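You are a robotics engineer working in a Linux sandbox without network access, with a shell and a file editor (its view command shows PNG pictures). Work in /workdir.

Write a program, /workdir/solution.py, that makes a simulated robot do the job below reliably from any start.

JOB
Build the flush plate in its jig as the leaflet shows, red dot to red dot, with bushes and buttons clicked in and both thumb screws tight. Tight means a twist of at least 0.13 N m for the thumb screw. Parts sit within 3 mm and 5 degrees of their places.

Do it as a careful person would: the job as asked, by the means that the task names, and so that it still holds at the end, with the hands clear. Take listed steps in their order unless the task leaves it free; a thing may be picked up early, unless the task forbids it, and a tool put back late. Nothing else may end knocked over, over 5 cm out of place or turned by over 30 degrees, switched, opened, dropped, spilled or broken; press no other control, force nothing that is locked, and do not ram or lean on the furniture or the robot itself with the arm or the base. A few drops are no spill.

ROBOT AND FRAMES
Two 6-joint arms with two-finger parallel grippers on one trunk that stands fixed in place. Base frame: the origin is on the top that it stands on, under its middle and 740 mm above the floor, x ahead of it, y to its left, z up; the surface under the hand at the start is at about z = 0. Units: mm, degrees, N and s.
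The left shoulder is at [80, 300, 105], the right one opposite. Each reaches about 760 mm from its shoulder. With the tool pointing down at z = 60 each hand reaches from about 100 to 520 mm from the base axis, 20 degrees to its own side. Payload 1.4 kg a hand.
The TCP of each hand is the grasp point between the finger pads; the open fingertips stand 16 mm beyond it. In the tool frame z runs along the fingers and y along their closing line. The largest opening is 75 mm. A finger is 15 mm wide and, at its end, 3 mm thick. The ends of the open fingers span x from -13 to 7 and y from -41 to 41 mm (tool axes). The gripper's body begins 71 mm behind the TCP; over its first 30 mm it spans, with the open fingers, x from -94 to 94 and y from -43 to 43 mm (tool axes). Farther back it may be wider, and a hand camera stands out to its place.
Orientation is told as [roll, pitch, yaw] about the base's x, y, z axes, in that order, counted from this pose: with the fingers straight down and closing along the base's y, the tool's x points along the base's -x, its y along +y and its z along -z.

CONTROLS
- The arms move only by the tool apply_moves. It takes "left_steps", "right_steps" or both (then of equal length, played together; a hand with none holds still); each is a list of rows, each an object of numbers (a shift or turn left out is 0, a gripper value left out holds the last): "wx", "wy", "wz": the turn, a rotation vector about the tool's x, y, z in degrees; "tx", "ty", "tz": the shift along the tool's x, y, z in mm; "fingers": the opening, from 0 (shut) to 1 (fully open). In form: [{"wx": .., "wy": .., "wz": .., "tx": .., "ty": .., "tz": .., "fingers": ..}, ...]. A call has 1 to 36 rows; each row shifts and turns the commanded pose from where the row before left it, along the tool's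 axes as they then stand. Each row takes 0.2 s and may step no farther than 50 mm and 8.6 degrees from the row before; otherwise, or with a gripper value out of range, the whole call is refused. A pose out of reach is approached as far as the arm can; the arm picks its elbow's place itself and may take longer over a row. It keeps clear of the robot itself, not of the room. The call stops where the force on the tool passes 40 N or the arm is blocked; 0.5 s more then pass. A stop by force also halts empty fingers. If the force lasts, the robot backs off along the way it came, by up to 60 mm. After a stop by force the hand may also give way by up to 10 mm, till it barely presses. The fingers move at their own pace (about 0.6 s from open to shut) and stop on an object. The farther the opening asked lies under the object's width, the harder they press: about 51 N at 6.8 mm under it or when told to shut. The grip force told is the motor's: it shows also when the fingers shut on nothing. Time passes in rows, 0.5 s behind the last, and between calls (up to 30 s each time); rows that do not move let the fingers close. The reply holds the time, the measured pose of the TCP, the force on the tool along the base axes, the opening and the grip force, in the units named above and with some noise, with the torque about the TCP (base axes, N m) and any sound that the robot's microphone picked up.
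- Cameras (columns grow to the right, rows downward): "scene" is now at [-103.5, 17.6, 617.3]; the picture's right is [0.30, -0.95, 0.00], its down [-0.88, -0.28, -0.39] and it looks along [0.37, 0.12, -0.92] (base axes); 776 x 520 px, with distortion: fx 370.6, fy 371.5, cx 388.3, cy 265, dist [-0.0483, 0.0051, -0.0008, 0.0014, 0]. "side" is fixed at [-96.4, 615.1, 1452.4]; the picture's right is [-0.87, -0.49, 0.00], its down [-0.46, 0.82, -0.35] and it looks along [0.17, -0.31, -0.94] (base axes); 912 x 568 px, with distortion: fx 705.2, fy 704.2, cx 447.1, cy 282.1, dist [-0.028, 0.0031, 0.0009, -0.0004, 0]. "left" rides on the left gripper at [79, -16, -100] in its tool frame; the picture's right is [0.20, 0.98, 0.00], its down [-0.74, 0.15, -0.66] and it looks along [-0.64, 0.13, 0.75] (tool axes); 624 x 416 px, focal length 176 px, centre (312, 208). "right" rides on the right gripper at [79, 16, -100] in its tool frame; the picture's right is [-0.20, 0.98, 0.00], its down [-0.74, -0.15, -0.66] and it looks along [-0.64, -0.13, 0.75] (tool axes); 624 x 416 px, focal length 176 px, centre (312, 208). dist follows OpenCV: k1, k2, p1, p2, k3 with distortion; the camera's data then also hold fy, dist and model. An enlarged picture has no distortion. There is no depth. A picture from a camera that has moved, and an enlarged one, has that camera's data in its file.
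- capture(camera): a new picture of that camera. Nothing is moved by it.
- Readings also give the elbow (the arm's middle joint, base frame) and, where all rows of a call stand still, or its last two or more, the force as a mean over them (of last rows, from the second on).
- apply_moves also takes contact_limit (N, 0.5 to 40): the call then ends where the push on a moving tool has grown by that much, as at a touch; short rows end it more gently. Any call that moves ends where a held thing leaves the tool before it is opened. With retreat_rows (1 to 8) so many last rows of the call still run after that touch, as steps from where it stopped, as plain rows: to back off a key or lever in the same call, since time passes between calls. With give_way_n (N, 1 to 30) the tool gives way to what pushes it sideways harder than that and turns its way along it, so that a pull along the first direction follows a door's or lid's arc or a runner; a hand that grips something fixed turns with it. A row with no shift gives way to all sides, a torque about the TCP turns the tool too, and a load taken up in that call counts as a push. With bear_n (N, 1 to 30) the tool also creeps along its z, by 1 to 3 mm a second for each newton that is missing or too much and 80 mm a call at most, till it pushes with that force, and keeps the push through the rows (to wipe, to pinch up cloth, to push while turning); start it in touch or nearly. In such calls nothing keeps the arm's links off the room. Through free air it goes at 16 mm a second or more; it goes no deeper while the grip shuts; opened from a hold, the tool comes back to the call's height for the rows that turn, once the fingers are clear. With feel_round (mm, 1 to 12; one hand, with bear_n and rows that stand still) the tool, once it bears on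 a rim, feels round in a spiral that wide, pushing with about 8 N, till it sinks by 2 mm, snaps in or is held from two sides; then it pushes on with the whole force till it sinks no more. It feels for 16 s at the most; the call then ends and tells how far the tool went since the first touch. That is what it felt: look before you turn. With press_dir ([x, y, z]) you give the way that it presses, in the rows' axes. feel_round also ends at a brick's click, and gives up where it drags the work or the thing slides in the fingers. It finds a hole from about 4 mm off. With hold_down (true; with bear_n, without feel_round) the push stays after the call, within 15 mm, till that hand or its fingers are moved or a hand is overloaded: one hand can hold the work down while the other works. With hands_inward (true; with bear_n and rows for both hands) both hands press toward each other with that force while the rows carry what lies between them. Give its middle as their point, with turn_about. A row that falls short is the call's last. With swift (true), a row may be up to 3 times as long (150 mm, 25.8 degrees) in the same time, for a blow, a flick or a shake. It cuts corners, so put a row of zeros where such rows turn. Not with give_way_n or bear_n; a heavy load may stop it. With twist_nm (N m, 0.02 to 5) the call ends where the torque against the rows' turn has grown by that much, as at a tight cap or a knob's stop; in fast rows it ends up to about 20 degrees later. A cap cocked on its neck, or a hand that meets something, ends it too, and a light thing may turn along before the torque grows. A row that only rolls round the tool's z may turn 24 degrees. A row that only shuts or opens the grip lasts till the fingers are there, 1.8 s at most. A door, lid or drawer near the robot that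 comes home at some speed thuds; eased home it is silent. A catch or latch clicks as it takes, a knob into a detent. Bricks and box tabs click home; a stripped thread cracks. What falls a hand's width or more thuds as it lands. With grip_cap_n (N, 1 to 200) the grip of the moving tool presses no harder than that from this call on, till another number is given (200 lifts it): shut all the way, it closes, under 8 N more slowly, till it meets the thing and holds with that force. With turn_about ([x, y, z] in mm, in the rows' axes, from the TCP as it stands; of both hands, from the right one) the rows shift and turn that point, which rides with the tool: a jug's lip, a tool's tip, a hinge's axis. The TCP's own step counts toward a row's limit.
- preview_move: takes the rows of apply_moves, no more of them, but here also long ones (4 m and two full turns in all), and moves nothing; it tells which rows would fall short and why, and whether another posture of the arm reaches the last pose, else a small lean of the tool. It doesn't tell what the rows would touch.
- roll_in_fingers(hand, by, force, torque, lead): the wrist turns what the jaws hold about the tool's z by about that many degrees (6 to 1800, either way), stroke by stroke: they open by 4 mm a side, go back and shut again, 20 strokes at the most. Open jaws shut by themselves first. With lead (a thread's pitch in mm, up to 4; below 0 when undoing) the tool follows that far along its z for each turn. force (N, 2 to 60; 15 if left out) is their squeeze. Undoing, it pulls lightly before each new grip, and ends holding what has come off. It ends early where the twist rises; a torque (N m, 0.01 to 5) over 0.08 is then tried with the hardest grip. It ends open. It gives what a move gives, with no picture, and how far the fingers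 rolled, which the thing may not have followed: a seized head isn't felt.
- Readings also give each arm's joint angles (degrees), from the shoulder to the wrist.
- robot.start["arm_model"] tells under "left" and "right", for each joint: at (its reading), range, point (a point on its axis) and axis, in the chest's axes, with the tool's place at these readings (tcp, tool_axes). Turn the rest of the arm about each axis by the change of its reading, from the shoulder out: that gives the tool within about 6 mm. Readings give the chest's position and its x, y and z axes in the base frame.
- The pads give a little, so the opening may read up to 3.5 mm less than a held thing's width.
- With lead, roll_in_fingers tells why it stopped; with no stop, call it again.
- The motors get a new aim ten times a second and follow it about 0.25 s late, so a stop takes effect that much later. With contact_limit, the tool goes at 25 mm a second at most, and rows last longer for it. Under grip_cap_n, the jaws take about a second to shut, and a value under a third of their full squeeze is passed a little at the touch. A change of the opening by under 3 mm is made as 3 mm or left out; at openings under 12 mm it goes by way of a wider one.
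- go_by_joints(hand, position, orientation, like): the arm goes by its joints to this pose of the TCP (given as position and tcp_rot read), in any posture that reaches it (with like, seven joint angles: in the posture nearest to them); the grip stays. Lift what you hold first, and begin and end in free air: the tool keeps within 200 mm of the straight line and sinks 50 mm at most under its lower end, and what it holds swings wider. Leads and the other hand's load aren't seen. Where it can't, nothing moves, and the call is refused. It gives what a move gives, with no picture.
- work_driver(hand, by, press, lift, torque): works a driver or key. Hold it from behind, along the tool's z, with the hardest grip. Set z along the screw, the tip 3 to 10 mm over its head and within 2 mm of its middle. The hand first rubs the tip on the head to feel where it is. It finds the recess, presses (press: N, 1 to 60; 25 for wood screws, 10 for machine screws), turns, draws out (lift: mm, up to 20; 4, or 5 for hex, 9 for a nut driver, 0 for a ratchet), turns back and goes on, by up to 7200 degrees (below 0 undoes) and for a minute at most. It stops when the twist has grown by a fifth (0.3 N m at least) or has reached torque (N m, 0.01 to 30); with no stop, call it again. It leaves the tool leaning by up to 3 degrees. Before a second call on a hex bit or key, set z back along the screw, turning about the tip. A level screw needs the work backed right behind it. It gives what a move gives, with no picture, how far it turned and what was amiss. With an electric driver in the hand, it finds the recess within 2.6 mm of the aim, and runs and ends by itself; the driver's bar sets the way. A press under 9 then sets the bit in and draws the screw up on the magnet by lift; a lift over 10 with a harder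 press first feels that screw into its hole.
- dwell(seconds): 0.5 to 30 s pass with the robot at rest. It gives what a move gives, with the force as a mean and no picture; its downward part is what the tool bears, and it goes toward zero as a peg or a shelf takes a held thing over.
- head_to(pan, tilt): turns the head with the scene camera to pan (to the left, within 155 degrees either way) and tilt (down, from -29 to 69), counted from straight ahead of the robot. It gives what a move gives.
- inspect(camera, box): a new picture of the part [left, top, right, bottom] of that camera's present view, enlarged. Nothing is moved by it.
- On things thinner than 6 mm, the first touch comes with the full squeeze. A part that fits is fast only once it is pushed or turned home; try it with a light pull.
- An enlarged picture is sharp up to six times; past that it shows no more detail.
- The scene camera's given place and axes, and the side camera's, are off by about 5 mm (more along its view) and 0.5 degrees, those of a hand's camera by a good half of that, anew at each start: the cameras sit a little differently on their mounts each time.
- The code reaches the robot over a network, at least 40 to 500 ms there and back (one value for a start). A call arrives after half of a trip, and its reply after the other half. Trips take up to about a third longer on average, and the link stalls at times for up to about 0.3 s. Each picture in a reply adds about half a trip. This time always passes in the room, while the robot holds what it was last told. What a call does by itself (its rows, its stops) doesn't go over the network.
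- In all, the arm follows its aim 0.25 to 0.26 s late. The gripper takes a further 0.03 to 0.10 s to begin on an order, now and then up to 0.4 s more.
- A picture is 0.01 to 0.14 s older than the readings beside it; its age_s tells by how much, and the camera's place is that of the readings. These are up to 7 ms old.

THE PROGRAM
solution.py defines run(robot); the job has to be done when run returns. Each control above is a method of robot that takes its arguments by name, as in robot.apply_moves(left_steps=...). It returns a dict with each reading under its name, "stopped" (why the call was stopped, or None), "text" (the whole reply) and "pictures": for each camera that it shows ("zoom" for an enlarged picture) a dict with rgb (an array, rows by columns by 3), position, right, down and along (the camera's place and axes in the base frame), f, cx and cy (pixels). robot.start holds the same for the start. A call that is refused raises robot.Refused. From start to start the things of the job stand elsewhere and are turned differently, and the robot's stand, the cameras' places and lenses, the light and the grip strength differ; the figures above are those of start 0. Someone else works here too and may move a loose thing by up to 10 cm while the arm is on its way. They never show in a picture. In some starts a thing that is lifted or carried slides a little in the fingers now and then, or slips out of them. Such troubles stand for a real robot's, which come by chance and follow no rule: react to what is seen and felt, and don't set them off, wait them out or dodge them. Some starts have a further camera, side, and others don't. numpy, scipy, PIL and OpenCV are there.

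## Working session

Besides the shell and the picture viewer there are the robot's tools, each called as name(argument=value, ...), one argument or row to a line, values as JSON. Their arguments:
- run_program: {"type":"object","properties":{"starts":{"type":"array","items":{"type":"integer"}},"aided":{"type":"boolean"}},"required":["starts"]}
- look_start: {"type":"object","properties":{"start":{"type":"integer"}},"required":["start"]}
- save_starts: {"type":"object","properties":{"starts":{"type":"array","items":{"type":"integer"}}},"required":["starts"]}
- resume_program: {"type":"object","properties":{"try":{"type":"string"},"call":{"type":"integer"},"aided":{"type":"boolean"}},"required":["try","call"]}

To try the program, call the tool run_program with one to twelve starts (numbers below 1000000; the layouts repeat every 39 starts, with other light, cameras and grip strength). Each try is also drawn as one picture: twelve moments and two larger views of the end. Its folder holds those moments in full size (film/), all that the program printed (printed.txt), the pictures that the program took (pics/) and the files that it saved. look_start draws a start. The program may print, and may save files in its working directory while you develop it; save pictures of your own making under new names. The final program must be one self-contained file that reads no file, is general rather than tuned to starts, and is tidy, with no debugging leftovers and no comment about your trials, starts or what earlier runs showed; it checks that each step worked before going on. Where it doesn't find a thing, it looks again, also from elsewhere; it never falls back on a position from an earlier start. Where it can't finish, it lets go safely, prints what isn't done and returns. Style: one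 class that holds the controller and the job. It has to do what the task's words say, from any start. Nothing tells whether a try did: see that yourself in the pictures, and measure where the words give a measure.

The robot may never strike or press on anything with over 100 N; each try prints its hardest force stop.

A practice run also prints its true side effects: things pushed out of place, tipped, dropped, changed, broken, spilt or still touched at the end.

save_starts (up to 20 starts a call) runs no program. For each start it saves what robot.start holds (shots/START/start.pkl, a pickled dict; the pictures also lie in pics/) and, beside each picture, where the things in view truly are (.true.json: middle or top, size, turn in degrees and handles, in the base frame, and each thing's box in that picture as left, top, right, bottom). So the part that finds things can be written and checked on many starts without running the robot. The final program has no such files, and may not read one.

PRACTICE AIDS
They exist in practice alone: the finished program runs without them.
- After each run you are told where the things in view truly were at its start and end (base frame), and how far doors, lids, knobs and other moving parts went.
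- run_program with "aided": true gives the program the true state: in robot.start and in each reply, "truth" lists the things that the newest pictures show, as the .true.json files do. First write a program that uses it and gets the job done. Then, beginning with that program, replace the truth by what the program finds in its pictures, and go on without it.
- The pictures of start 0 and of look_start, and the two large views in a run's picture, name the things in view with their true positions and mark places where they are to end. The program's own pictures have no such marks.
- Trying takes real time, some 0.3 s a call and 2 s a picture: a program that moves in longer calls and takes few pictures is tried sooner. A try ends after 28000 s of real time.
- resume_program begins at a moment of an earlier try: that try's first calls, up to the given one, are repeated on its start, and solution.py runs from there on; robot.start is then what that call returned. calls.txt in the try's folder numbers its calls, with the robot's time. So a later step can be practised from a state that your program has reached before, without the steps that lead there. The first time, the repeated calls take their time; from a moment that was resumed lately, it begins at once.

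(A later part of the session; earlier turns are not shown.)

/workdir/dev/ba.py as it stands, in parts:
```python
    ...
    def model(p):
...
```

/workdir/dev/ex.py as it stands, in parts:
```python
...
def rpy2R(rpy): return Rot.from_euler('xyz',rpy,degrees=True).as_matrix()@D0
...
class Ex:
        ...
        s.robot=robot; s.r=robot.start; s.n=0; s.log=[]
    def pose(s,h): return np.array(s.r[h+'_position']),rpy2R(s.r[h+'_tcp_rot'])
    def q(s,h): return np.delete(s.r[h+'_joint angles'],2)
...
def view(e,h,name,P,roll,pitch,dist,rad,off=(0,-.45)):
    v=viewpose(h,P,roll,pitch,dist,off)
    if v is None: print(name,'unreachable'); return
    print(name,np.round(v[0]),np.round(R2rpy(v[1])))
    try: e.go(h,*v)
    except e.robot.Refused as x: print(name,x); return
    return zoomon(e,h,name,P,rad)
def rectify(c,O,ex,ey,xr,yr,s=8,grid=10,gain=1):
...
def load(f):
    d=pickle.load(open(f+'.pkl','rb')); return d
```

View /workdir/v/a.png

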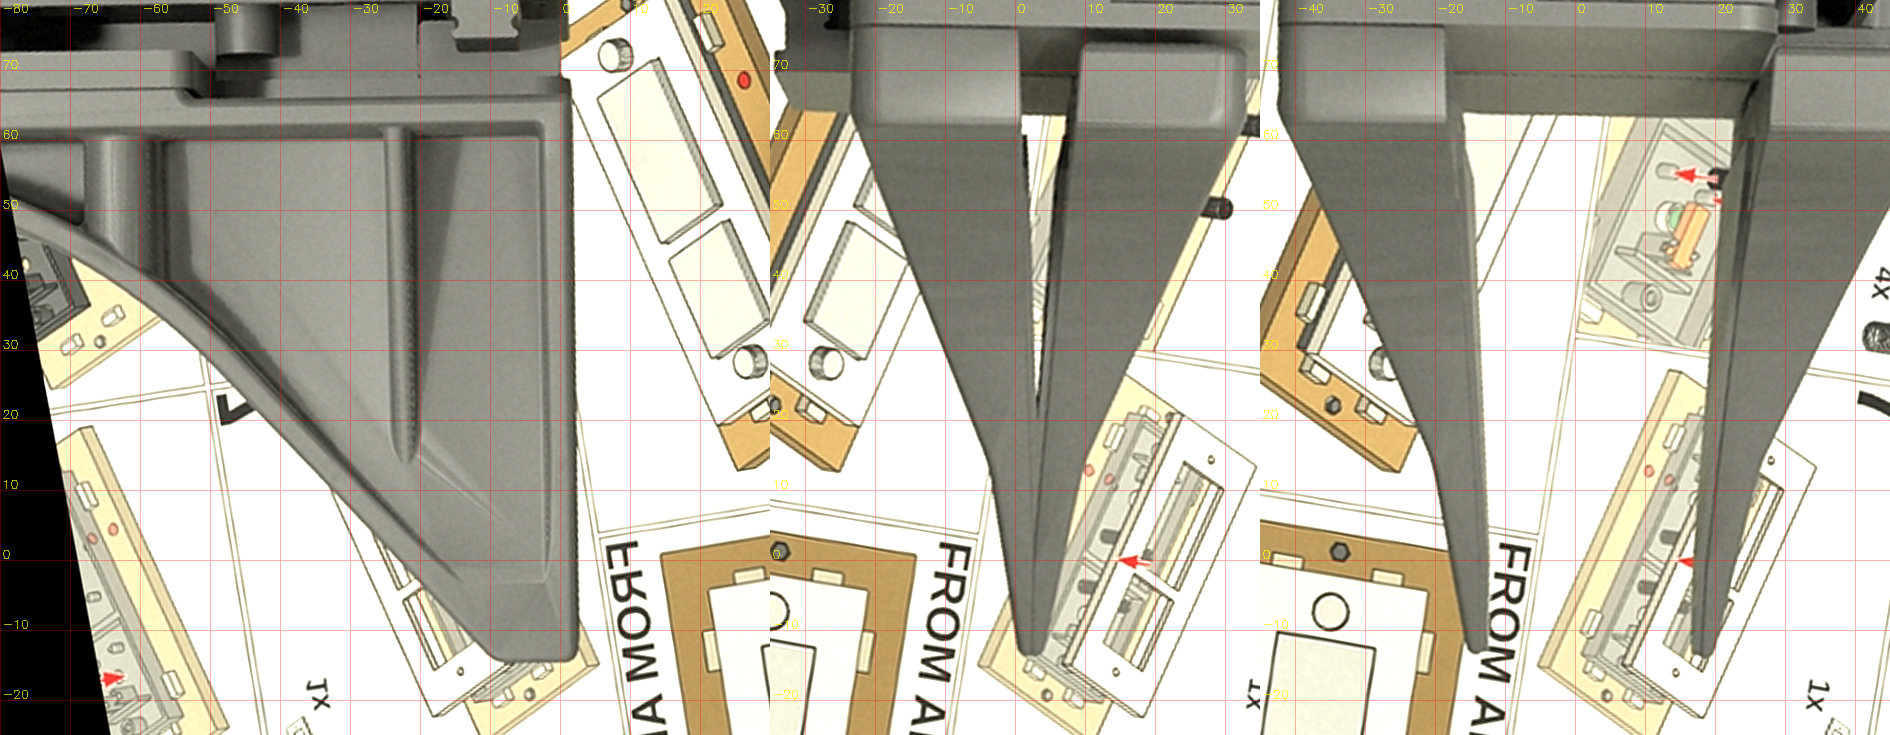

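View /workdir/v/b.png

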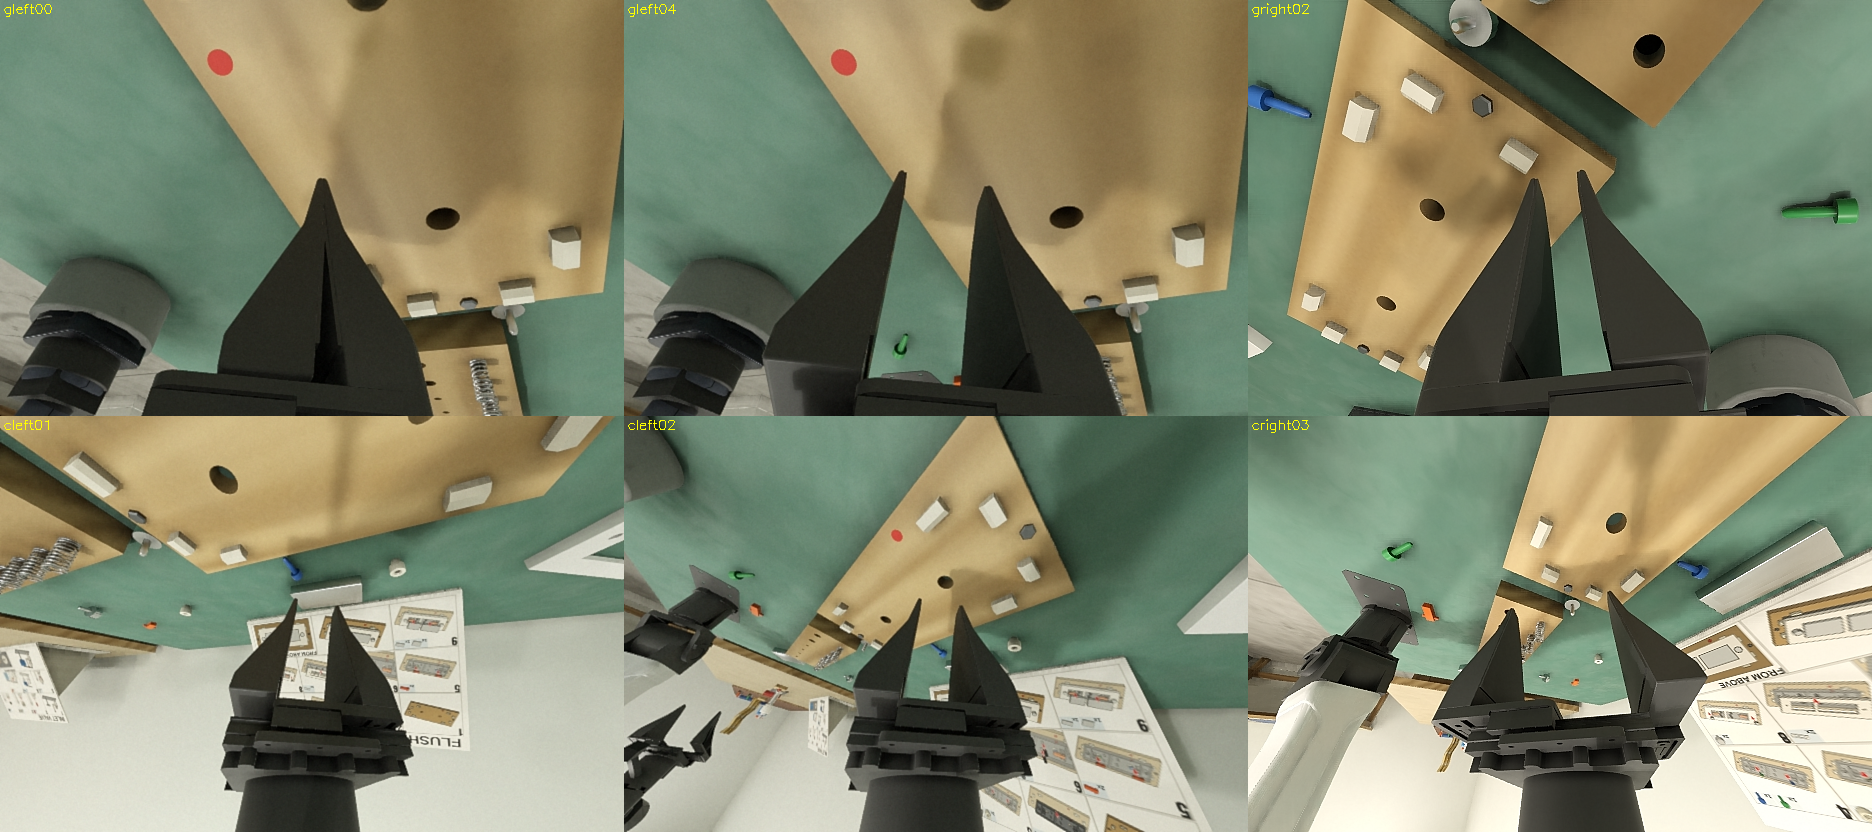

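```bash
cd /workdir; cat > dev/vis.py <<'E'
import numpy as np, cv2
from scipy.spatial import ConvexHull
from scipy.spatial.transform import Rotation
from scipy.ndimage import gaussian_filter1d

def turn(vector):
    return Rotation.from_rotvec(vector, degrees=True).as_matrix()
def turn_of(matrix):
    return Rotation.from_matrix(matrix).as_rotvec(degrees=True)
def pose(position=(0, 0, 0), rotation=np.eye(3)):
    T = np.eye(4); T[:3, :3], T[:3, 3] = rotation, position
    return T
def flat(x, y, z=0.0, yaw=0.0):
    return pose((x, y, z), turn((0, 0, yaw)))
def inverse(T):
    return pose(-T[:3, :3].T @ T[:3, 3], T[:3, :3].T)
def carry(T, points):
    return np.asarray(points, float) @ T[:3, :3].T + T[:3, 3]
def twisted(T, twist, centre):
    R = turn(twist[3:])
    return pose(centre + twist[:3] - R @ centre, R) @ T

def box(x0, x1, y0, y1, z0, z1):
    return np.array([(x, y, z) for x in (x0, x1) for y in (y0, y1) for z in (z0, z1)], float)
def lathe(profile, x=0.0, y=0.0, sides=24):
    a = np.arange(sides) * 2 * np.pi / sides
    k = 2 / (1 + np.cos(np.pi / sides))
    return np.vstack([np.c_[x + k * r * np.cos(a), y + k * r * np.sin(a), np.full(sides, z)] for r, z in profile])
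def planes_of(points):
    eq = ConvexHull(points).equations
    return eq[np.unique(np.round(eq, 3) + 0.0, axis=0, return_index=True)[1]]
def shape(solids, rings=(), step=4.0):
    hulls = [planes_of(s) for s in solids]
    rows = []
    for s in solids:
        hull = ConvexHull(s)
        for i, near in enumerate(hull.neighbors):
            for k, j in enumerate(near):
                n1, n2 = hull.equations[i, :3], hull.equations[j, :3]
                if j < i or n1 @ n2 > 0.9999:
                    continue
                a, b = s[np.delete(hull.simplices[i], k)]
                length = np.linalg.norm(b - a)
                n = max(1, round(length / step))
                rows += [np.r_[a + (b - a) * (m + 0.5) / n, (b - a) / length, n1, n2, n1 @ n2 < 0.85, min(1, length / step)] for m in range(n)]
    rows = np.array(rows)
    P, N1, N2 = rows[:, :3], rows[:, 6:9], rows[:, 9:12]
    buried = np.zeros(len(rows), bool)
    for h in hulls:
        for probe in (P + 0.2 * N1 - 0.1 * N2, P + 0.2 * N2 - 0.1 * N1):
            buried |= (probe @ h[:, :3].T + h[:, 3]).max(1) < 0
    rows = list(rows[~buried])
    for x, y, z, r in rings:
        for a in np.linspace(0, 2 * np.pi, max(12, round(2 * np.pi * r / step)), endpoint=False):
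            rows.append(np.r_[x + r * np.cos(a), y + r * np.sin(a), z, -np.sin(a), np.cos(a), 0, 0, 0, 1, 0, 0, 1, 1, 1])
    return dict(edges=np.array(rows), hulls=hulls, solids=list(solids))
def placed(model, T):
    e = model['edges'].copy()
    e[:, :3] = carry(T, e[:, :3])
    e[:, 3:12] = (e[:, 3:12].reshape(-1, 3) @ T[:3, :3].T).reshape(-1, 9)
    Ti = inverse(T)
    return dict(edges=e, hulls=[h @ Ti for h in model['hulls']], solids=[carry(T, s) for s in model['solids']])
def joined(*models):
    return dict(edges=np.vstack([m['edges'] for m in models]), hulls=sum((m['hulls'] for m in models), []), solids=sum((m['solids'] for m in models), []))
def hidden(points, eye, hulls, slack=0.15):
    out = np.zeros(len(points), bool)
    for h in hulls:
        a = points @ h[:, :3].T + h[:, 3] + slack
        b = h[:, :3] @ eye + h[:, 3] + slack
        with np.errstate(divide='ignore', invalid='ignore'):
            t = a / (a - b)
        enter = np.where((a > 0) & (b <= 0), t, 0).max(1)
        leave = np.where((a <= 0) & (b > 0), t, 1).min(1)
        out |= (enter < leave) & ~((a > 0) & (b > 0)).any(1)
    return out

def view_of(pic):
    axes = np.c_[pic['right'], pic['down'], pic['along']]
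    u, _, vt = np.linalg.svd(axes)
    light = np.log(cv2.GaussianBlur(pic['rgb'].astype(np.float32), (0, 0), 0.6) + 12)
    mix = np.array([[.3, .45, .25], [1.2, -1.2, 0], [.5, .5, -1]], np.float32)
    return dict(T=pose(pic['position'], u @ vt), f=pic['f'], c=np.array([pic['cx'], pic['cy']]) - 0.5, rgb=pic['rgb'], tone=light @ mix.T)
def project(view, points):
    q = carry(inverse(view['T']), points)
    return view['c'] + view['f'] * q[..., :2] / np.maximum(q[..., 2:], 1e-3)
def sample(image, uv):
    uv = uv.astype(np.float32)
    return cv2.remap(image, uv[..., 0], uv[..., 1], cv2.INTER_LINEAR, borderMode=cv2.BORDER_REPLICATE)
def visible(view, model, T, blockers=()):
    e = model['edges']
    eye = carry(inverse(T), view['T'][:3, 3])
    ray = eye - e[:, :3]
    ray /= np.linalg.norm(ray, axis=1)[:, None]
    f1, f2 = (ray * e[:, 6:9]).sum(1), (ray * e[:, 9:12]).sum(1)
    keep = (f1 * f2 < 0) | ((e[:, 12] > 0) & (f1 > 0) & (f2 > 0))
    uv = project(view, carry(T, e[:, :3]))
    keep &= (uv > 3).all(1) & (uv < np.array(view['rgb'].shape[1::-1]) - 4).all(1)
    e = e[keep]
    e = e[~hidden(e[:, :3], eye, model['hulls'])]
    return e[~hidden(carry(T, e[:, :3]), view['T'][:3, 3], blockers)]
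def profiles(view, edges, T, centre, span):
    P = carry(T, edges[:, :3])
    uv = project(view, P)
    along = project(view, P + 0.1 * edges[:, 3:6] @ T[:3, :3].T) - uv
    along /= np.linalg.norm(along, axis=1)[:, None] + 1e-9
    across = along[:, ::-1] * (1, -1)
    k = np.arange(-span - 1, span + 2)
    line = uv[:, None] + k[:, None] * across[:, None]
    strips = [sample(view['tone'], line + s * along[:, None]) for s in (-1.5, 0, 1.5)]
    mean = sum(strips) / 3
    g = np.linalg.norm(mean[:, 2:] - mean[:, :-2], axis=2) / 2
    side = np.linalg.norm(strips[2] - strips[0], axis=2)[:, 1:-1] / 3
    g = np.maximum(g - 0.7 * side, 0)
    grad = np.stack([((project(view, P + 0.01 * d) - uv) * across).sum(1) * 100 for d in np.eye(3)], 1)
    return g, np.c_[grad, np.radians(np.cross(P - centre, grad))]
def peaks(g):
    a, b, c = g[:, :-2], g[:, 1:-1], g[:, 2:]
    top = (b > a) & (b >= c)
    at = np.arange(b.shape[1]) - b.shape[1] // 2 + np.where(top, 0.5 * (a - c) / np.minimum(a - 2 * b + c, -1e-9), 0)
    return np.where(top, b * b / (b * b + 0.025 ** 2), 0), at
def fit(view, model, T, basis, centre, blockers=(), search=True):
    """basis: rows are one-sigma twists (mm, degrees about centre)"""
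    basis, T0 = np.asarray(basis, float), T
    x = np.zeros(len(basis))
    rng = np.random.default_rng(0)
    edges = visible(view, model, T, blockers)
    if len(edges) < 8:
        return dict(T=T, support=0.0, n=0, x=x, cov=np.eye(len(x)), edges=edges)
    if search:
        some = edges[rng.permutation(len(edges))[:400]]
        J = profiles(view, some, T, centre, 1)[1] @ basis.T
        spread = np.sqrt((J * J).sum(1).mean())
        span = int(np.clip(3.5 * spread, 6, 110))
        strength = peaks(profiles(view, some, T, centre, span + 1)[0])[0]
        rows = np.arange(len(some))
        tries = np.vstack([x, rng.normal(size=(1500, len(x)))])
        blur = max(1.0, spread / 4)
        while True:
            soft = gaussian_filter1d(strength, blur, axis=1, mode='constant') * blur * 2.5
            soft = np.minimum(soft, 1) * some[:, 13:]
            at = np.clip(np.rint(tries @ J.T).astype(int) + span, 0, 2 * span)
            score = soft[rows, at].sum(1) / some[:, 13].sum() - 0.004 * (tries ** 2).sum(1)
            best = tries[np.argsort(-score)[:12]]
            if blur <= 1:
                break
            cov = np.linalg.inv(J.T @ J / len(J) / blur ** 2 * len(x) + 4 * np.eye(len(x)))
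            tries = np.vstack([best, np.repeat(best, 50, 0) + rng.normal(size=(600, len(x))) @ np.linalg.cholesky(cov).T])
            blur = max(1.0, blur * 0.75)
        x = best[0]
    for n, width in enumerate((3.0, 2.0, 1.4, 1.0)):
        T = twisted(T0, x @ basis, centre)
        if n in (0, 2):
            edges = visible(view, model, T, blockers)
            if len(edges) < 8:
                return dict(T=T, support=0.0, n=0, x=x, cov=np.eye(len(x)), edges=edges)
        g, J = profiles(view, edges, T, centre, 8)
        J = J @ basis.T
        strength, at = peaks(g)
        dx = np.zeros(len(x))
        for _ in range(4):
            w = strength * np.exp(-0.5 * ((at - (J @ dx)[:, None]) / width) ** 2)
            pick = w.argmax(1)[:, None]
            miss = np.take_along_axis(at, pick, 1)[:, 0]
            w = np.take_along_axis(w, pick, 1)[:, 0] * edges[:, 13]
            gain = w * min(1, 60 / len(w)) / (0.6 * width) ** 2
            H = (J.T * gain) @ J + np.eye(len(x))
            dx = np.linalg.solve(H, (J.T * gain) @ miss - x)
        x = x + dx
    return dict(T=twisted(T0, x @ basis, centre), support=w.sum() / edges[:, 13].sum(), n=w.sum(), x=x, cov=np.linalg.inv(H), edges=edges, w=w / edges[:, 13], miss=miss - J @ dx)
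def draw(view, f, scale=1, im=None):
    if im is None: im=cv2.resize(view['rgb'][:,:,::-1],None,fx=scale,fy=scale,interpolation=cv2.INTER_CUBIC)
    uv=(project(view,carry(f['T'],f['edges'][:,:3]))+.5)*scale-.5
    for (u,v),w in zip(uv,f.get('w',np.ones(len(uv)))):
        cv2.circle(im,(int(round(u*16)),int(round(v*16))),12,(0,int(255*min(1,w*1.5)),255) if w<.5 else (255,255,0),-1,cv2.LINE_AA,4)
    return im
def finger(side, width):
    rows = [(16, -4, 0, 2), (0, -18, 0.5, 4.5), (-14, -32, 1.2, 7.5), (-62, -85, 3.5, 25), (-75, -85, 3.5, 25)]
    return np.array([(x, side * (width / 2 + y), z) for z, back, inner, outer in rows for x in (back, 7) for y in (inner, outer)], float)
def hand_hulls(T,width,grow=2.):
    hs=[planes_of(carry(T,s)) for s in (finger(1,width),finger(-1,width),box(-94,12,-50,50,-200,-66))]
    return [h-[0,0,0,grow] for h in hs]
E
cat > dev/t1.py <<'E'
import sys; sys.path.insert(0,'/workdir/dev')
from ex import *
import vis; from vis import *
np.set_printoptions(precision=2,suppress=True,linewidth=160)
d=load('runs/009_start6/sjig'); v=view_of(d['pic'])
for H in (14,15,16,17,18,20):
  for L,W in ((160,80),):
    M=shape([box(-L,L,-W,W,0,H)],[(62,0,H,9),(-62,0,H,9),(-60,-66,H,5)])
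    f=fit(v,M,flat(305,85,0,-90),np.diag([5,5,5,.5,.5,2]),np.array([305,85,0.]))
    print(H,L,W,f['support'],f['T'][:3,3],turn_of(f['T'][:3,:3]))
    if H==16: T=f['T']
c=d['pic']
cv2.imwrite('v/a.png',rectify(c,carry(T,[0,0,16]),T[:3,0],T[:3,1],(-170,170),(-100,100),5))
E
python3 dev/t1.py
```

```text
14 160 80 0.7646464356545529 [307.67  83.31   4.71] [  0.45  -0.32 -89.9 ]
15 160 80 0.7725251535666133 [307.54  83.3    3.85] [  0.43  -0.35 -89.93]
16 160 80 0.8723705048356755 [307.3   83.28   3.1 ] [  0.41  -0.41 -89.95]
17 160 80 0.9686125494018544 [307.59  83.31   1.83] [  0.44  -0.35 -89.92]
18 160 80 0.9484680779348962 [307.91  83.34   0.51] [  0.47  -0.28 -89.89]
20 160 80 0.7694411534529559 [307.75  83.33  -1.34] [  0.47  -0.33 -89.92]
```

View /workdir/v/a.png

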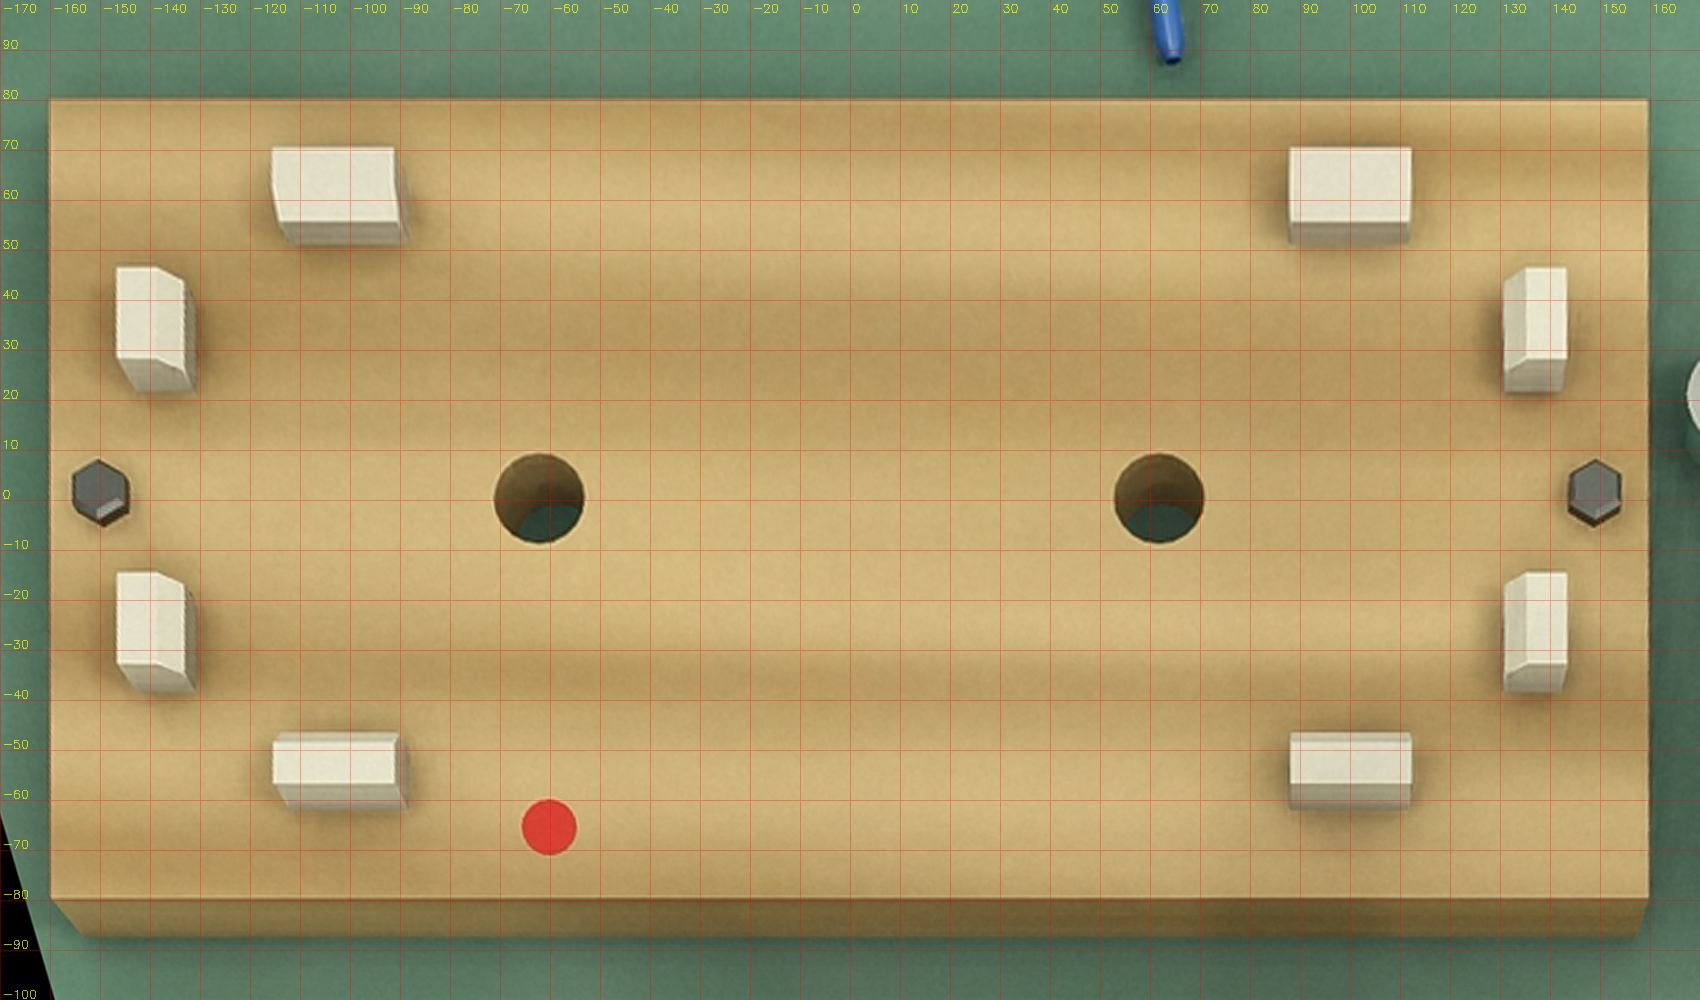

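```bash
cd /workdir; cat > dev/ref.py <<'E'
import sys; sys.path.insert(0,'/workdir/dev')
from ex import *
import vis; from vis import *
from scipy.spatial import cKDTree
np.set_printoptions(precision=2,suppress=True,linewidth=160)
def blockers(d):
    if d['cam'] not in('left','right'): return []
    h=d['cam']; return hand_hulls(pose(d['r'][h+'_position'],rpy2R(d['r'][h+'_tcp_rot'])),d['r'][h+'_grip_width'])
def refine(build,par,data,fixed={},iters=3,minsup=.45):
    """data: list of (file,T0)"""
    D=[load(f) for f,_ in data]; V=[view_of(d['pic']) for d in D]; B=[blockers(d) for d in D]; Ts=[T for _,T in data]
    keys=list(par); par=dict(par)
    for it in range(iters):
        M=build(**par,**fixed); Ms=[build(**{**par,k:par[k]+.05},**fixed) for k in keys]
        trees=[cKDTree(np.c_[m['edges'][:,:3],3*np.abs(m['edges'][:,3:6])]) for m in Ms]
        A=np.eye(len(keys))*1.; b=np.zeros(len(keys)); F=[]
        for i,(v,T) in enumerate(zip(V,Ts)):
            c=v['T'][:3,3] if D[i]['cam']!='scene' else T[:3,3]
            f=fit(v,M,T,np.diag([6,6,6,2,2,1.5] if it==0 else [3,3,3,1,1,1]),c,B[i],search=it==0); Ts[i]=f['T']; F.append(f)
            if f['support']<minsup: continue
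            e=f['edges']; _,J=profiles(v,e,f['T'],c,1); Jp=[]
            for m,t in zip(Ms,trees):
                dd,j=t.query(np.c_[e[:,:3],3*np.abs(e[:,3:6])]); dP=m['edges'][j,:3]-e[:,:3]; dP-=e[:,3:6]*(dP*e[:,3:6]).sum(1)[:,None]
                dP[np.linalg.norm(dP,axis=1)>.2]=0
                Jp.append(((dP@f['T'][:3,:3].T)*J[:,:3]).sum(1)/.05)
            Jp=np.array(Jp).T; w=f['w']*e[:,13]
            Hc=(J.T*w)@J+np.diag([.01]*3+[.1]*3); X=(Jp.T*w)@J@np.linalg.inv(Hc)
            A+=(Jp.T*w)@Jp-X@((J.T*w)@Jp); b+=(Jp.T*w)@f['miss']-X@((J.T*w)@f['miss'])
        dx=np.linalg.solve(A,b); par={k:par[k]+x for k,x in zip(keys,dx)}
        print('support',np.mean([f['support'] for f in F]).round(3),{k:round(float(x),2) for k,x in par.items()})
    print('sd',{k:round(float(x),2) for k,x in zip(keys,np.sqrt(np.diag(np.linalg.inv(A))))})
    return par,V,F
def sheet(V,F,name='a',cols=3,scale=1):
    ims=[cv2.resize(draw(v,f,scale),(int(624*scale),int(416*scale))) for v,f in zip(V,F)]
    while len(ims)%cols: ims.append(ims[0]*0)
    cv2.imwrite(f'/workdir/v/{name}.png',np.vstack([np.hstack(ims[i:i+cols]) for i in range(0,len(ims),cols)]))
def jig(H=18,W=80,hr=9,dr=5.5,sx=100,sl=12,gy=50.7,gx=130.7,ey=30,el=9,sw=12,sh=10,ch=4,cv=4):
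    S=[box(-160,160,-W,W,0,H)]
    prof=[(0,H),(0,H+sh-cv),(ch,H+sh),(sw,H+sh),(sw,H)]
    for a in(-1,1):
        for b in(-1,1):
            S.append(np.array([(a*sx+l,b*(gy+o),z) for l in(-sl,sl) for o,z in prof]))
            S.append(np.array([(a*(gx+o),b*ey+l,z) for l in(-el,el) for o,z in prof]))
    return shape(S,[(62,0,H,hr),(-62,0,H,hr),(-60,-66,H,dr)])
def frame(H=22,W=50,fl=3,t=4,dx=17,dw=4,dz=22,pL=-15,pR=40,py=18,pz=18,pr=4.4,pt=2.4,pc=12,rx=96.6,rw=2,ry=26,rz=21,bx=114.3,br=8,bz=20,bh=4,hx=62,hr=7,ox=-60,oy=-34,fx=86,fw=7,fi=7,fo=12,fz=32,nw=3,nz=23,vz=27,vw=6):
    S=[box(-130,130,-W,W,0,fl),box(dx-dw,dx+dw,-W+t,W-t,0,dz)]; R=[(ox,oy,fl,5)]
    for a in(-1,1):
        S+=[box(-130,130,a*W,a*(W-t),0,H),box(a*130,a*(130-t),-W+t,W-t,0,H),box(a*rx-rw,a*rx+rw,-ry,ry,0,rz),lathe([(br,0),(br,bz)],a*bx)]
        R+=[(a*hx,0,fl,hr),(a*bx,0,bz,bh)]
        for x in(pL,pR): S.append(lathe([(pr,0),(pr,pc),(pt,pz)],x,a*py,16))
        for b in(-1,1):
            S.append(box(a*fx-fw,a*fx+fw,b*fi,b*fo,0,nz))
            for c in(-1,1): S.append(np.array([(a*fx+c*o,b*y,z) for y in(fi,fo) for o,z in[(nw,nz),(nw,vz),(vw,fz),(fw,fz),(fw,nz)]]))
    return shape(S,R,3)
def face(H=14,W=55,a0=-97,a1=13,b0=21,b1=97,wy=30,hx=114.3,hr=3.5,t=6):
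    return shape([box(-135,135,wy,W,0,H),box(-135,135,-W,-wy,0,H),box(-135,a0,-wy,wy,0,H),box(b1,135,-wy,wy,0,H),box(a1,b0,-wy,wy,H-t,H)],[(hx,0,H,hr),(-hx,0,H,hr)])
def rack(L=125,W=48,H=30,y=-24,x0=-100,p=40,r1=7,r2=3.6):
    return shape([box(-L,L,-W,W,0,H)],[(x0+p*i,y,H,r1 if i<2 else r2) for i in range(6)],3)
def defaults(fn,skip=()):
    import inspect; return {k:v.default for k,v in inspect.signature(fn).parameters.items() if k not in skip}
if __name__=='__main__':
    import glob
    T=flat(306,85,0,-90)
    p,V,F=refine(jig,defaults(jig),[('runs/009_start6/sjig',T)]+[(f[:-4],T) for f in sorted(glob.glob('runs/009_start6/c*0*.pkl'))])
    print(np.array([f['support'] for f in F])); sheet(V[:6],F[:6])
    T=flat(160,498,0,126)
    p,V,F=refine(frame,defaults(frame),[('runs/007_start6/'+f,T) for f in 'frame0 frame1 frame2 framez0 framez1 framez2 framez3 sframe frame0_w framez1_w'.split()],iters=6,minsup=.3)
    print(np.array([f['support'] for f in F])); sheet(V[2:8],F[2:8],'b')
E
time python3 dev/ref.py
```

```text
support 0.851 {'H': 17.27, 'W': 80.12, 'hr': 8.63, 'dr': 5.15, 'sx': 99.92, 'sl': 12.08, 'gy': 50.51, 'gx': 130.46, 'ey': 29.98, 'el': 9.08, 'sw': 12.16, 'sh': 10.89, 'ch': 4.0, 'cv': 4.25}
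support 0.868 {'H': 17.22, 'W': 80.14, 'hr': 8.59, 'dr': 5.09, 'sx': 99.91, 'sl': 12.08, 'gy': 50.46, 'gx': 130.42, 'ey': 29.98, 'el': 9.08, 'sw': 12.19, 'sh': 10.99, 'ch': 4.01, 'cv': 4.27}
support 0.868 {'H': 17.21, 'W': 80.14, 'hr': 8.57, 'dr': 5.08, 'sx': 99.91, 'sl': 12.08, 'gy': 50.45, 'gx': 130.41, 'ey': 29.98, 'el': 9.08, 'sw': 12.2, 'sh': 11.01, 'ch': 4.02, 'cv': 4.27}
sd {'H': 0.12, 'W': 0.04, 'hr': 0.04, 'dr': 0.07, 'sx': 0.05, 'sl': 0.04, 'gy': 0.05, 'gx': 0.05, 'ey': 0.04, 'el': 0.04, 'sw': 0.05, 'sh': 0.06, 'ch': 0.06, 'cv': 0.09}
[0.9  0.86 0.85 0.86 0.9  0.92 0.87 0.87 0.88 0.84 0.82 0.88 0.88 0.86 0.92 0.91 0.91 0.9  0.91 0.57 0.91 0.89 0.86 0.8  0.91]
support 0.598 {'H': 21.3, 'W': 49.96, 'fl': 3.06, 't': 4.03, 'dx': 17.04, 'dw': 3.72, 'dz': 21.56, 'pL': -14.55, 'pR': 40.12, 'py': 18.01, 'pz': 18.07, 'pr': 4.28, 'pt': 2.33, 'pc': 12.27, 'rx': 96.5, 'rw': 2.03, 'ry': 25.86, 'rz': 21.16, 'bx': 114.17, 'br': 8.08, 'bz': 20.16, 'bh': 3.75, 'hx': 62.09, 'hr': 6.55, 'ox': -59.95, 'oy': -33.8, 'fx': 85.6, 'fw': 7.02, 'fi': 6.91, 'fo': 12.05, 'fz': 32.22, 'nw': 2.94, 'nz': 23.5, 'vz': 27.56, 'vw': 5.95}
support 0.666 {'H': 21.28, 'W': 49.93, 'fl': 3.23, 't': 4.03, 'dx': 17.05, 'dw': 3.53, 'dz': 21.38, 'pL': -14.18, 'pR': 40.09, 'py': 18.0, 'pz': 18.48, 'pr': 4.24, 'pt': 2.25, 'pc': 13.04, 'rx': 96.54, 'rw': 1.99, 'ry': 25.76, 'rz': 21.29, 'bx': 114.08, 'br': 8.1, 'bz': 20.9, 'bh': 3.34, 'hx': 62.06, 'hr': 6.44, 'ox': -59.91, 'oy': -33.79, 'fx': 85.26, 'fw': 7.02, 'fi': 6.88, 'fo': 12.06, 'fz': 32.64, 'nw': 2.9, 'nz': 24.11, 'vz': 28.41, 'vw': 5.95}
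support 0.715 {'H': 21.27, 'W': 49.93, 'fl': 3.27, 't': 4.03, 'dx': 17.05, 'dw': 3.45, 'dz': 21.06, 'pL': -14.08, 'pR': 40.08, 'py': 17.99, 'pz': 18.59, 'pr': 4.24, 'pt': 2.22, 'pc': 13.39, 'rx': 96.56, 'rw': 1.97, 'ry': 25.71, 'rz': 21.3, 'bx': 114.04, 'br': 8.09, 'bz': 21.04, 'bh': 3.23, 'hx': 62.04, 'hr': 6.42, 'ox': -59.9, 'oy': -33.81, 'fx': 85.08, 'fw': 7.01, 'fi': 6.88, 'fo': 12.05, 'fz': 32.55, 'nw': 2.91, 'nz': 24.23, 'vz': 28.89, 'vw': 5.83}
support 0.726 {'H': 21.27, 'W': 49.93, 'fl': 3.29, 't': 4.03, 'dx': 17.04, 'dw': 3.44, 'dz': 21.0, 'pL': -14.06, 'pR': 40.07, 'py': 17.99, 'pz': 18.6, 'pr': 4.24, 'pt': 2.22, 'pc': 13.67, 'rx': 96.56, 'rw': 1.96, 'ry': 25.71, 'rz': 21.31, 'bx': 114.03, 'br': 8.09, 'bz': 21.06, 'bh': 3.18, 'hx': 62.03, 'hr': 6.41, 'ox': -59.9, 'oy': -33.83, 'fx': 85.01, 'fw': 7.0, 'fi': 6.89, 'fo': 12.05, 'fz': 32.41, 'nw': 2.92, 'nz': 24.25, 'vz': 29.04, 'vw': 5.76}
support 0.728 {'H': 21.26, 'W': 49.93, 'fl': 3.31, 't': 4.03, 'dx': 17.04, 'dw': 3.44, 'dz': 21.01, 'pL': -14.05, 'pR': 40.07, 'py': 17.97, 'pz': 18.58, 'pr': 4.23, 'pt': 2.21, 'pc': 13.89, 'rx': 96.56, 'rw': 1.96, 'ry': 25.71, 'rz': 21.32, 'bx': 114.02, 'br': 8.09, 'bz': 21.06, 'bh': 3.15, 'hx': 62.03, 'hr': 6.39, 'ox': -59.89, 'oy': -33.84, 'fx': 84.98, 'fw': 7.01, 'fi': 6.9, 'fo': 12.05, 'fz': 32.36, 'nw': 2.92, 'nz': 24.23, 'vz': 29.07, 'vw': 5.73}
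support 0.728 {'H': 21.26, 'W': 49.93, 'fl': 3.3, 't': 4.03, 'dx': 17.04, 'dw': 3.44, 'dz': 21.03, 'pL': -14.04, 'pR': 40.07, 'py': 17.97, 'pz': 18.57, 'pr': 4.22, 'pt': 2.21, 'pc': 14.01, 'rx': 96.55, 'rw': 1.96, 'ry': 25.71, 'rz': 21.32, 'bx': 114.02, 'br': 8.09, 'bz': 21.06, 'bh': 3.14, 'hx': 62.03, 'hr': 6.42, 'ox': -59.89, 'oy': -33.85, 'fx': 84.98, 'fw': 7.01, 'fi': 6.91, 'fo': 12.05, 'fz': 32.32, 'nw': 2.92, 'nz': 24.22, 'vz': 29.09, 'vw': 5.72}
sd {'H': 0.09, 'W': 0.02, 'fl': 0.16, 't': 0.02, 'dx': 0.04, 'dw': 0.02, 'dz': 0.17, 'pL': 0.07, 'pR': 0.05, 'py': 0.04, 'pz': 0.18, 'pr': 0.04, 'pt': 0.04, 'pc': 0.29, 'rx': 0.04, 'rw': 0.02, 'ry': 0.04, 'rz': 0.13, 'bx': 0.04, 'br': 0.02, 'bz': 0.12, 'bh': 0.04, 'hx': 0.05, 'hr': 0.03, 'ox': 0.1, 'oy': 0.11, 'fx': 0.03, 'fw': 0.02, 'fi': 0.02, 'fo': 0.02, 'fz': 0.13, 'nw': 0.03, 'nz': 0.15, 'vz': 0.16, 'vw': 0.04}
[0.85 0.56 0.82 0.82 0.81 0.32 0.81 0.68 0.78 0.83]
real	0m16.326s
user	0m19.475s
sys	0m0.248s
```

View /workdir/v/b.png

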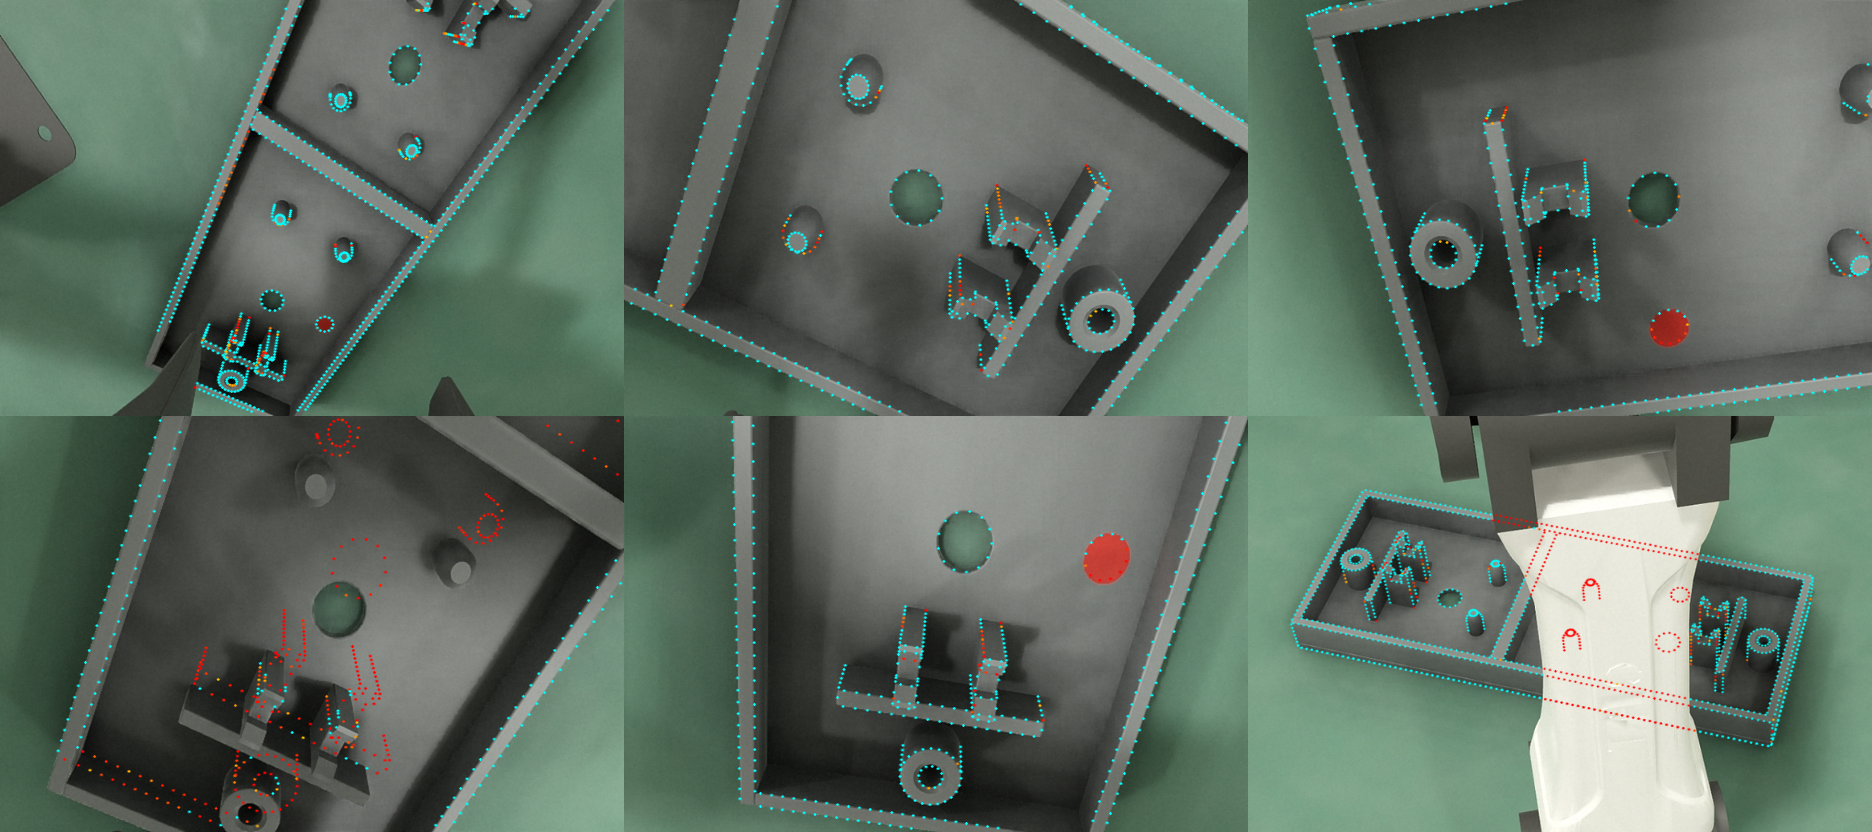

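```bash
cd /workdir; python3 - <<'E'
s=open('dev/vis.py').read()
s=s.replace("""    light = np.log(cv2.GaussianBlur(pic['rgb'].astype(np.float32), (0, 0), 0.6) + 12)
    mix = np.array([[.3, .45, .25], [1.2, -1.2, 0], [.5, .5, -1]], np.float32)""","""    light = cv2.GaussianBlur(pic['rgb'].astype(np.float32), (0, 0), 0.6)
    mix = np.array([[.3, .45, .25], [1.2, -1.2, 0], [.5, .5, -1]], np.float32)""")
s=s.replace("""    grad = np.stack([((project""","""    g = np.stack([g, g / (mean[:, 1:-1, 0] + 12)])
    grad = np.stack([((project""")
s=s.replace("""    a, b, c = g[:, :-2], g[:, 1:-1], g[:, 2:]
""","""    a, b, c, contrast = g[0, :, :-2], g[0, :, 1:-1], g[0, :, 2:], g[1, :, 1:-1] ** 2
""").replace("np.where(top, b * b / (b * b + 0.025 ** 2), 0)","np.where(top, contrast / (contrast + 0.025 ** 2), 0)")
open('dev/vis.py','w').write(s)
E
cat > dev/t2.py <<'E'
from ref import *
import glob
T=flat(306,85,0,-90)
p,V,F=refine(jig,defaults(jig),[('runs/009_start6/sjig',T)]+[(f[:-4],T) for f in sorted(glob.glob('runs/009_start6/c*0*.pkl'))],iters=2)
T=flat(160,498,0,126)
q=defaults(frame); q.update(fl=4,dw=3.5,pL=-14,pz=19,pc=15,rz=22,bz=22,bx=114,bh=3.2,hr=6.4,fx=85,fz=33,nz=25,vz=30,vw=5.7)
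p,V,F=refine(frame,q,[('runs/007_start6/'+f,T) for f in 'frame0 frame1 frame2 framez0 framez1 framez3 sframe frame0_w framez1_w'.split()],iters=2,minsup=.3)
p,V2,F2=refine(face,defaults(face),[('runs/007_start6/'+f,flat(503,452,0,-115)) for f in 'sface face0 face0_w'.split()]+[('runs/008_start1/'+f,flat(462,659,0,-168)) for f in 'face0 face1 face0_w face1_w'.split()],iters=4,minsup=.3)
print([f['support'] for f in F2])
T=flat(275,-233,0,-90)
p,V,F=refine(rack,defaults(rack),[('runs/009_start6/srack',T)]+[(f[:-4],T) for f in sorted(glob.glob('runs/009_start6/cr*0*.pkl'))],iters=4)
print(F[0]['T'][:3,3])
sheet(V2[:5]+V[:1],F2[:5]+F[:1])
E
python3 dev/t2.py | cut -c1-700
```

```text
support 0.867 {'H': 17.25, 'W': 80.04, 'hr': 8.78, 'dr': 5.28, 'sx': 99.98, 'sl': 12.04, 'gy': 50.58, 'gx': 130.59, 'ey': 29.99, 'el': 9.04, 'sw': 12.06, 'sh': 10.98, 'ch': 3.97, 'cv': 4.17}
support 0.882 {'H': 17.21, 'W': 80.05, 'hr': 8.77, 'dr': 5.24, 'sx': 99.98, 'sl': 12.03, 'gy': 50.57, 'gx': 130.58, 'ey': 30.0, 'el': 9.04, 'sw': 12.06, 'sh': 11.09, 'ch': 3.96, 'cv': 4.19}
sd {'H': 0.12, 'W': 0.04, 'hr': 0.04, 'dr': 0.07, 'sx': 0.05, 'sl': 0.04, 'gy': 0.05, 'gx': 0.05, 'ey': 0.04, 'el': 0.04, 'sw': 0.04, 'sh': 0.06, 'ch': 0.05, 'cv': 0.09}
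support 0.753 {'H': 21.46, 'W': 49.91, 'fl': 3.55, 't': 3.92, 'dx': 17.05, 'dw': 3.42, 'dz': 21.48, 'pL': -14.0, 'pR': 40.07, 'py': 17.96, 'pz': 18.87, 'pr': 4.28, 'pt': 2.21, 'pc': 14.59, 'rx': 96.58, 'rw': 1.92, 'ry': 25.87, 'rz': 21.54, 'bx': 114.02, 'br': 8.02, 'bz': 21.38, 'bh': 3.2, 'hx': 62.0, 'hr': 6.39, 'ox': -59.93, 'oy': -33.83, 'fx': 84.98, 'fw': 7.0, 'fi': 6.97, 'fo': 12.01, 'fz': 32.52, 'nw': 2.95, 'nz': 24.43, 'vz': 29.41, 'vw': 5.71}
support 0.774 {'H': 21.42, 'W': 49.89, 'fl': 3.5, 't': 3.91, 'dx': 17.05, 'dw': 3.4, 'dz': 21.31, 'pL': -14.02, 'pR': 40.09, 'py': 17.96, 'pz': 18.82, 'pr': 4.25, 'pt': 2.2, 'pc': 14.58, 'rx': 96.58, 'rw': 1.9, 'ry': 25.82, 'rz': 21.51, 'bx': 114.04, 'br': 8.02, 'bz': 21.27, 'bh': 3.2, 'hx': 62.01, 'hr': 6.47, 'ox': -59.9, 'oy': -33.77, 'fx': 84.98, 'fw': 6.99, 'fi': 6.96, 'fo': 12.02, 'fz': 32.48, 'nw': 2.94, 'nz': 24.37, 'vz': 29.35, 'vw': 5.72}
sd {'H': 0.09, 'W': 0.02, 'fl': 0.17, 't': 0.02, 'dx': 0.04, 'dw': 0.02, 'dz': 0.17, 'pL': 0.07, 'pR': 0.05, 'py': 0.04, 'pz': 0.18, 'pr': 0.04, 'pt': 0.04, 'pc': 0.27, 'rx': 0.04, 'rw': 0.02, 'ry': 0.04, 'rz': 0.13, 'bx': 0.04, 'br': 0.02, 'bz': 0.12, 'bh': 0.04, 'hx': 0.05, 'hr': 0.03, 'ox': 0.11, 'oy': 0.11, 'fx': 0.03, 'fw': 0.02, 'fi': 0.03, 'fo': 0.03, 'fz': 0.13, 'nw': 0.03, 'nz': 0.15, 'vz': 0.16, 'vw': 0.04}
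support 0.735 {'H': 13.46, 'W': 54.99, 'a0': -97.39, 'a1': 12.78, 'b0': 21.08, 'b1': 97.05, 'wy': 29.97, 'hx': 114.18, 'hr': 3.63, 't': 6.29}
support 0.75 {'H': 13.1, 'W': 54.98, 'a0': -97.61, 'a1': 12.53, 'b0': 21.43, 'b1': 97.31, 'wy': 29.96, 'hx': 114.13, 'hr': 3.69, 't': 6.48}
support 0.774 {'H': 12.86, 'W': 54.92, 'a0': -97.72, 'a1': 12.15, 'b0': 21.93, 'b1': 97.73, 'wy': 29.94, 'hx': 114.14, 'hr': 3.71, 't': 6.76}
support 0.81 {'H': 12.65, 'W': 54.91, 'a0': -97.77, 'a1': 12.07, 'b0': 22.15, 'b1': 97.96, 'wy': 29.93, 'hx': 114.1, 'hr': 3.71, 't': 6.63}
sd {'H': 0.09, 'W': 0.05, 'a0': 0.13, 'a1': 0.1, 'b0': 0.1, 'b1': 0.09, 'wy': 0.04, 'hx': 0.11, 'hr': 0.07, 't': 0.16}
[np.float64(0.8422717585452645), np.float64(0.840615044575212), np.float64(0.7543010238840142), np.float64(0.8514323676939101), np.float64(0.8188166703299098), np.float64(0.8162742838349736), np.float64(0.7496154562877988)]
support 0.718 {'L': 125.01, 'W': 47.9, 'H': 29.99, 'y': -23.91, 'x0': -100.0, 'p': 40.01, 'r1': 6.59, 'r2': 3.66}
support 0.728 {'L': 125.03, 'W': 47.88, 'H': 30.02, 'y': -23.89, 'x0': -100.01, 'p': 40.01, 'r1': 6.57, 'r2': 3.67}
support 0.728 {'L': 125.04, 'W': 47.87, 'H': 30.04, 'y': -23.88, 'x0': -100.02, 'p': 40.01, 'r1': 6.57, 'r2': 3.67}
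support 0.728 {'L': 125.05, 'W': 47.87, 'H': 30.05, 'y': -23.88, 'x0': -100.03, 'p': 40.01, 'r1': 6.57, 'r2': 3.67}
sd {'L': 0.13, 'W': 0.08, 'H': 0.14, 'y': 0.08, 'x0': 0.12, 'p': 0.05, 'r1': 0.06, 'r2': 0.05}
[ 278.48 -236.64   -0.14]
```

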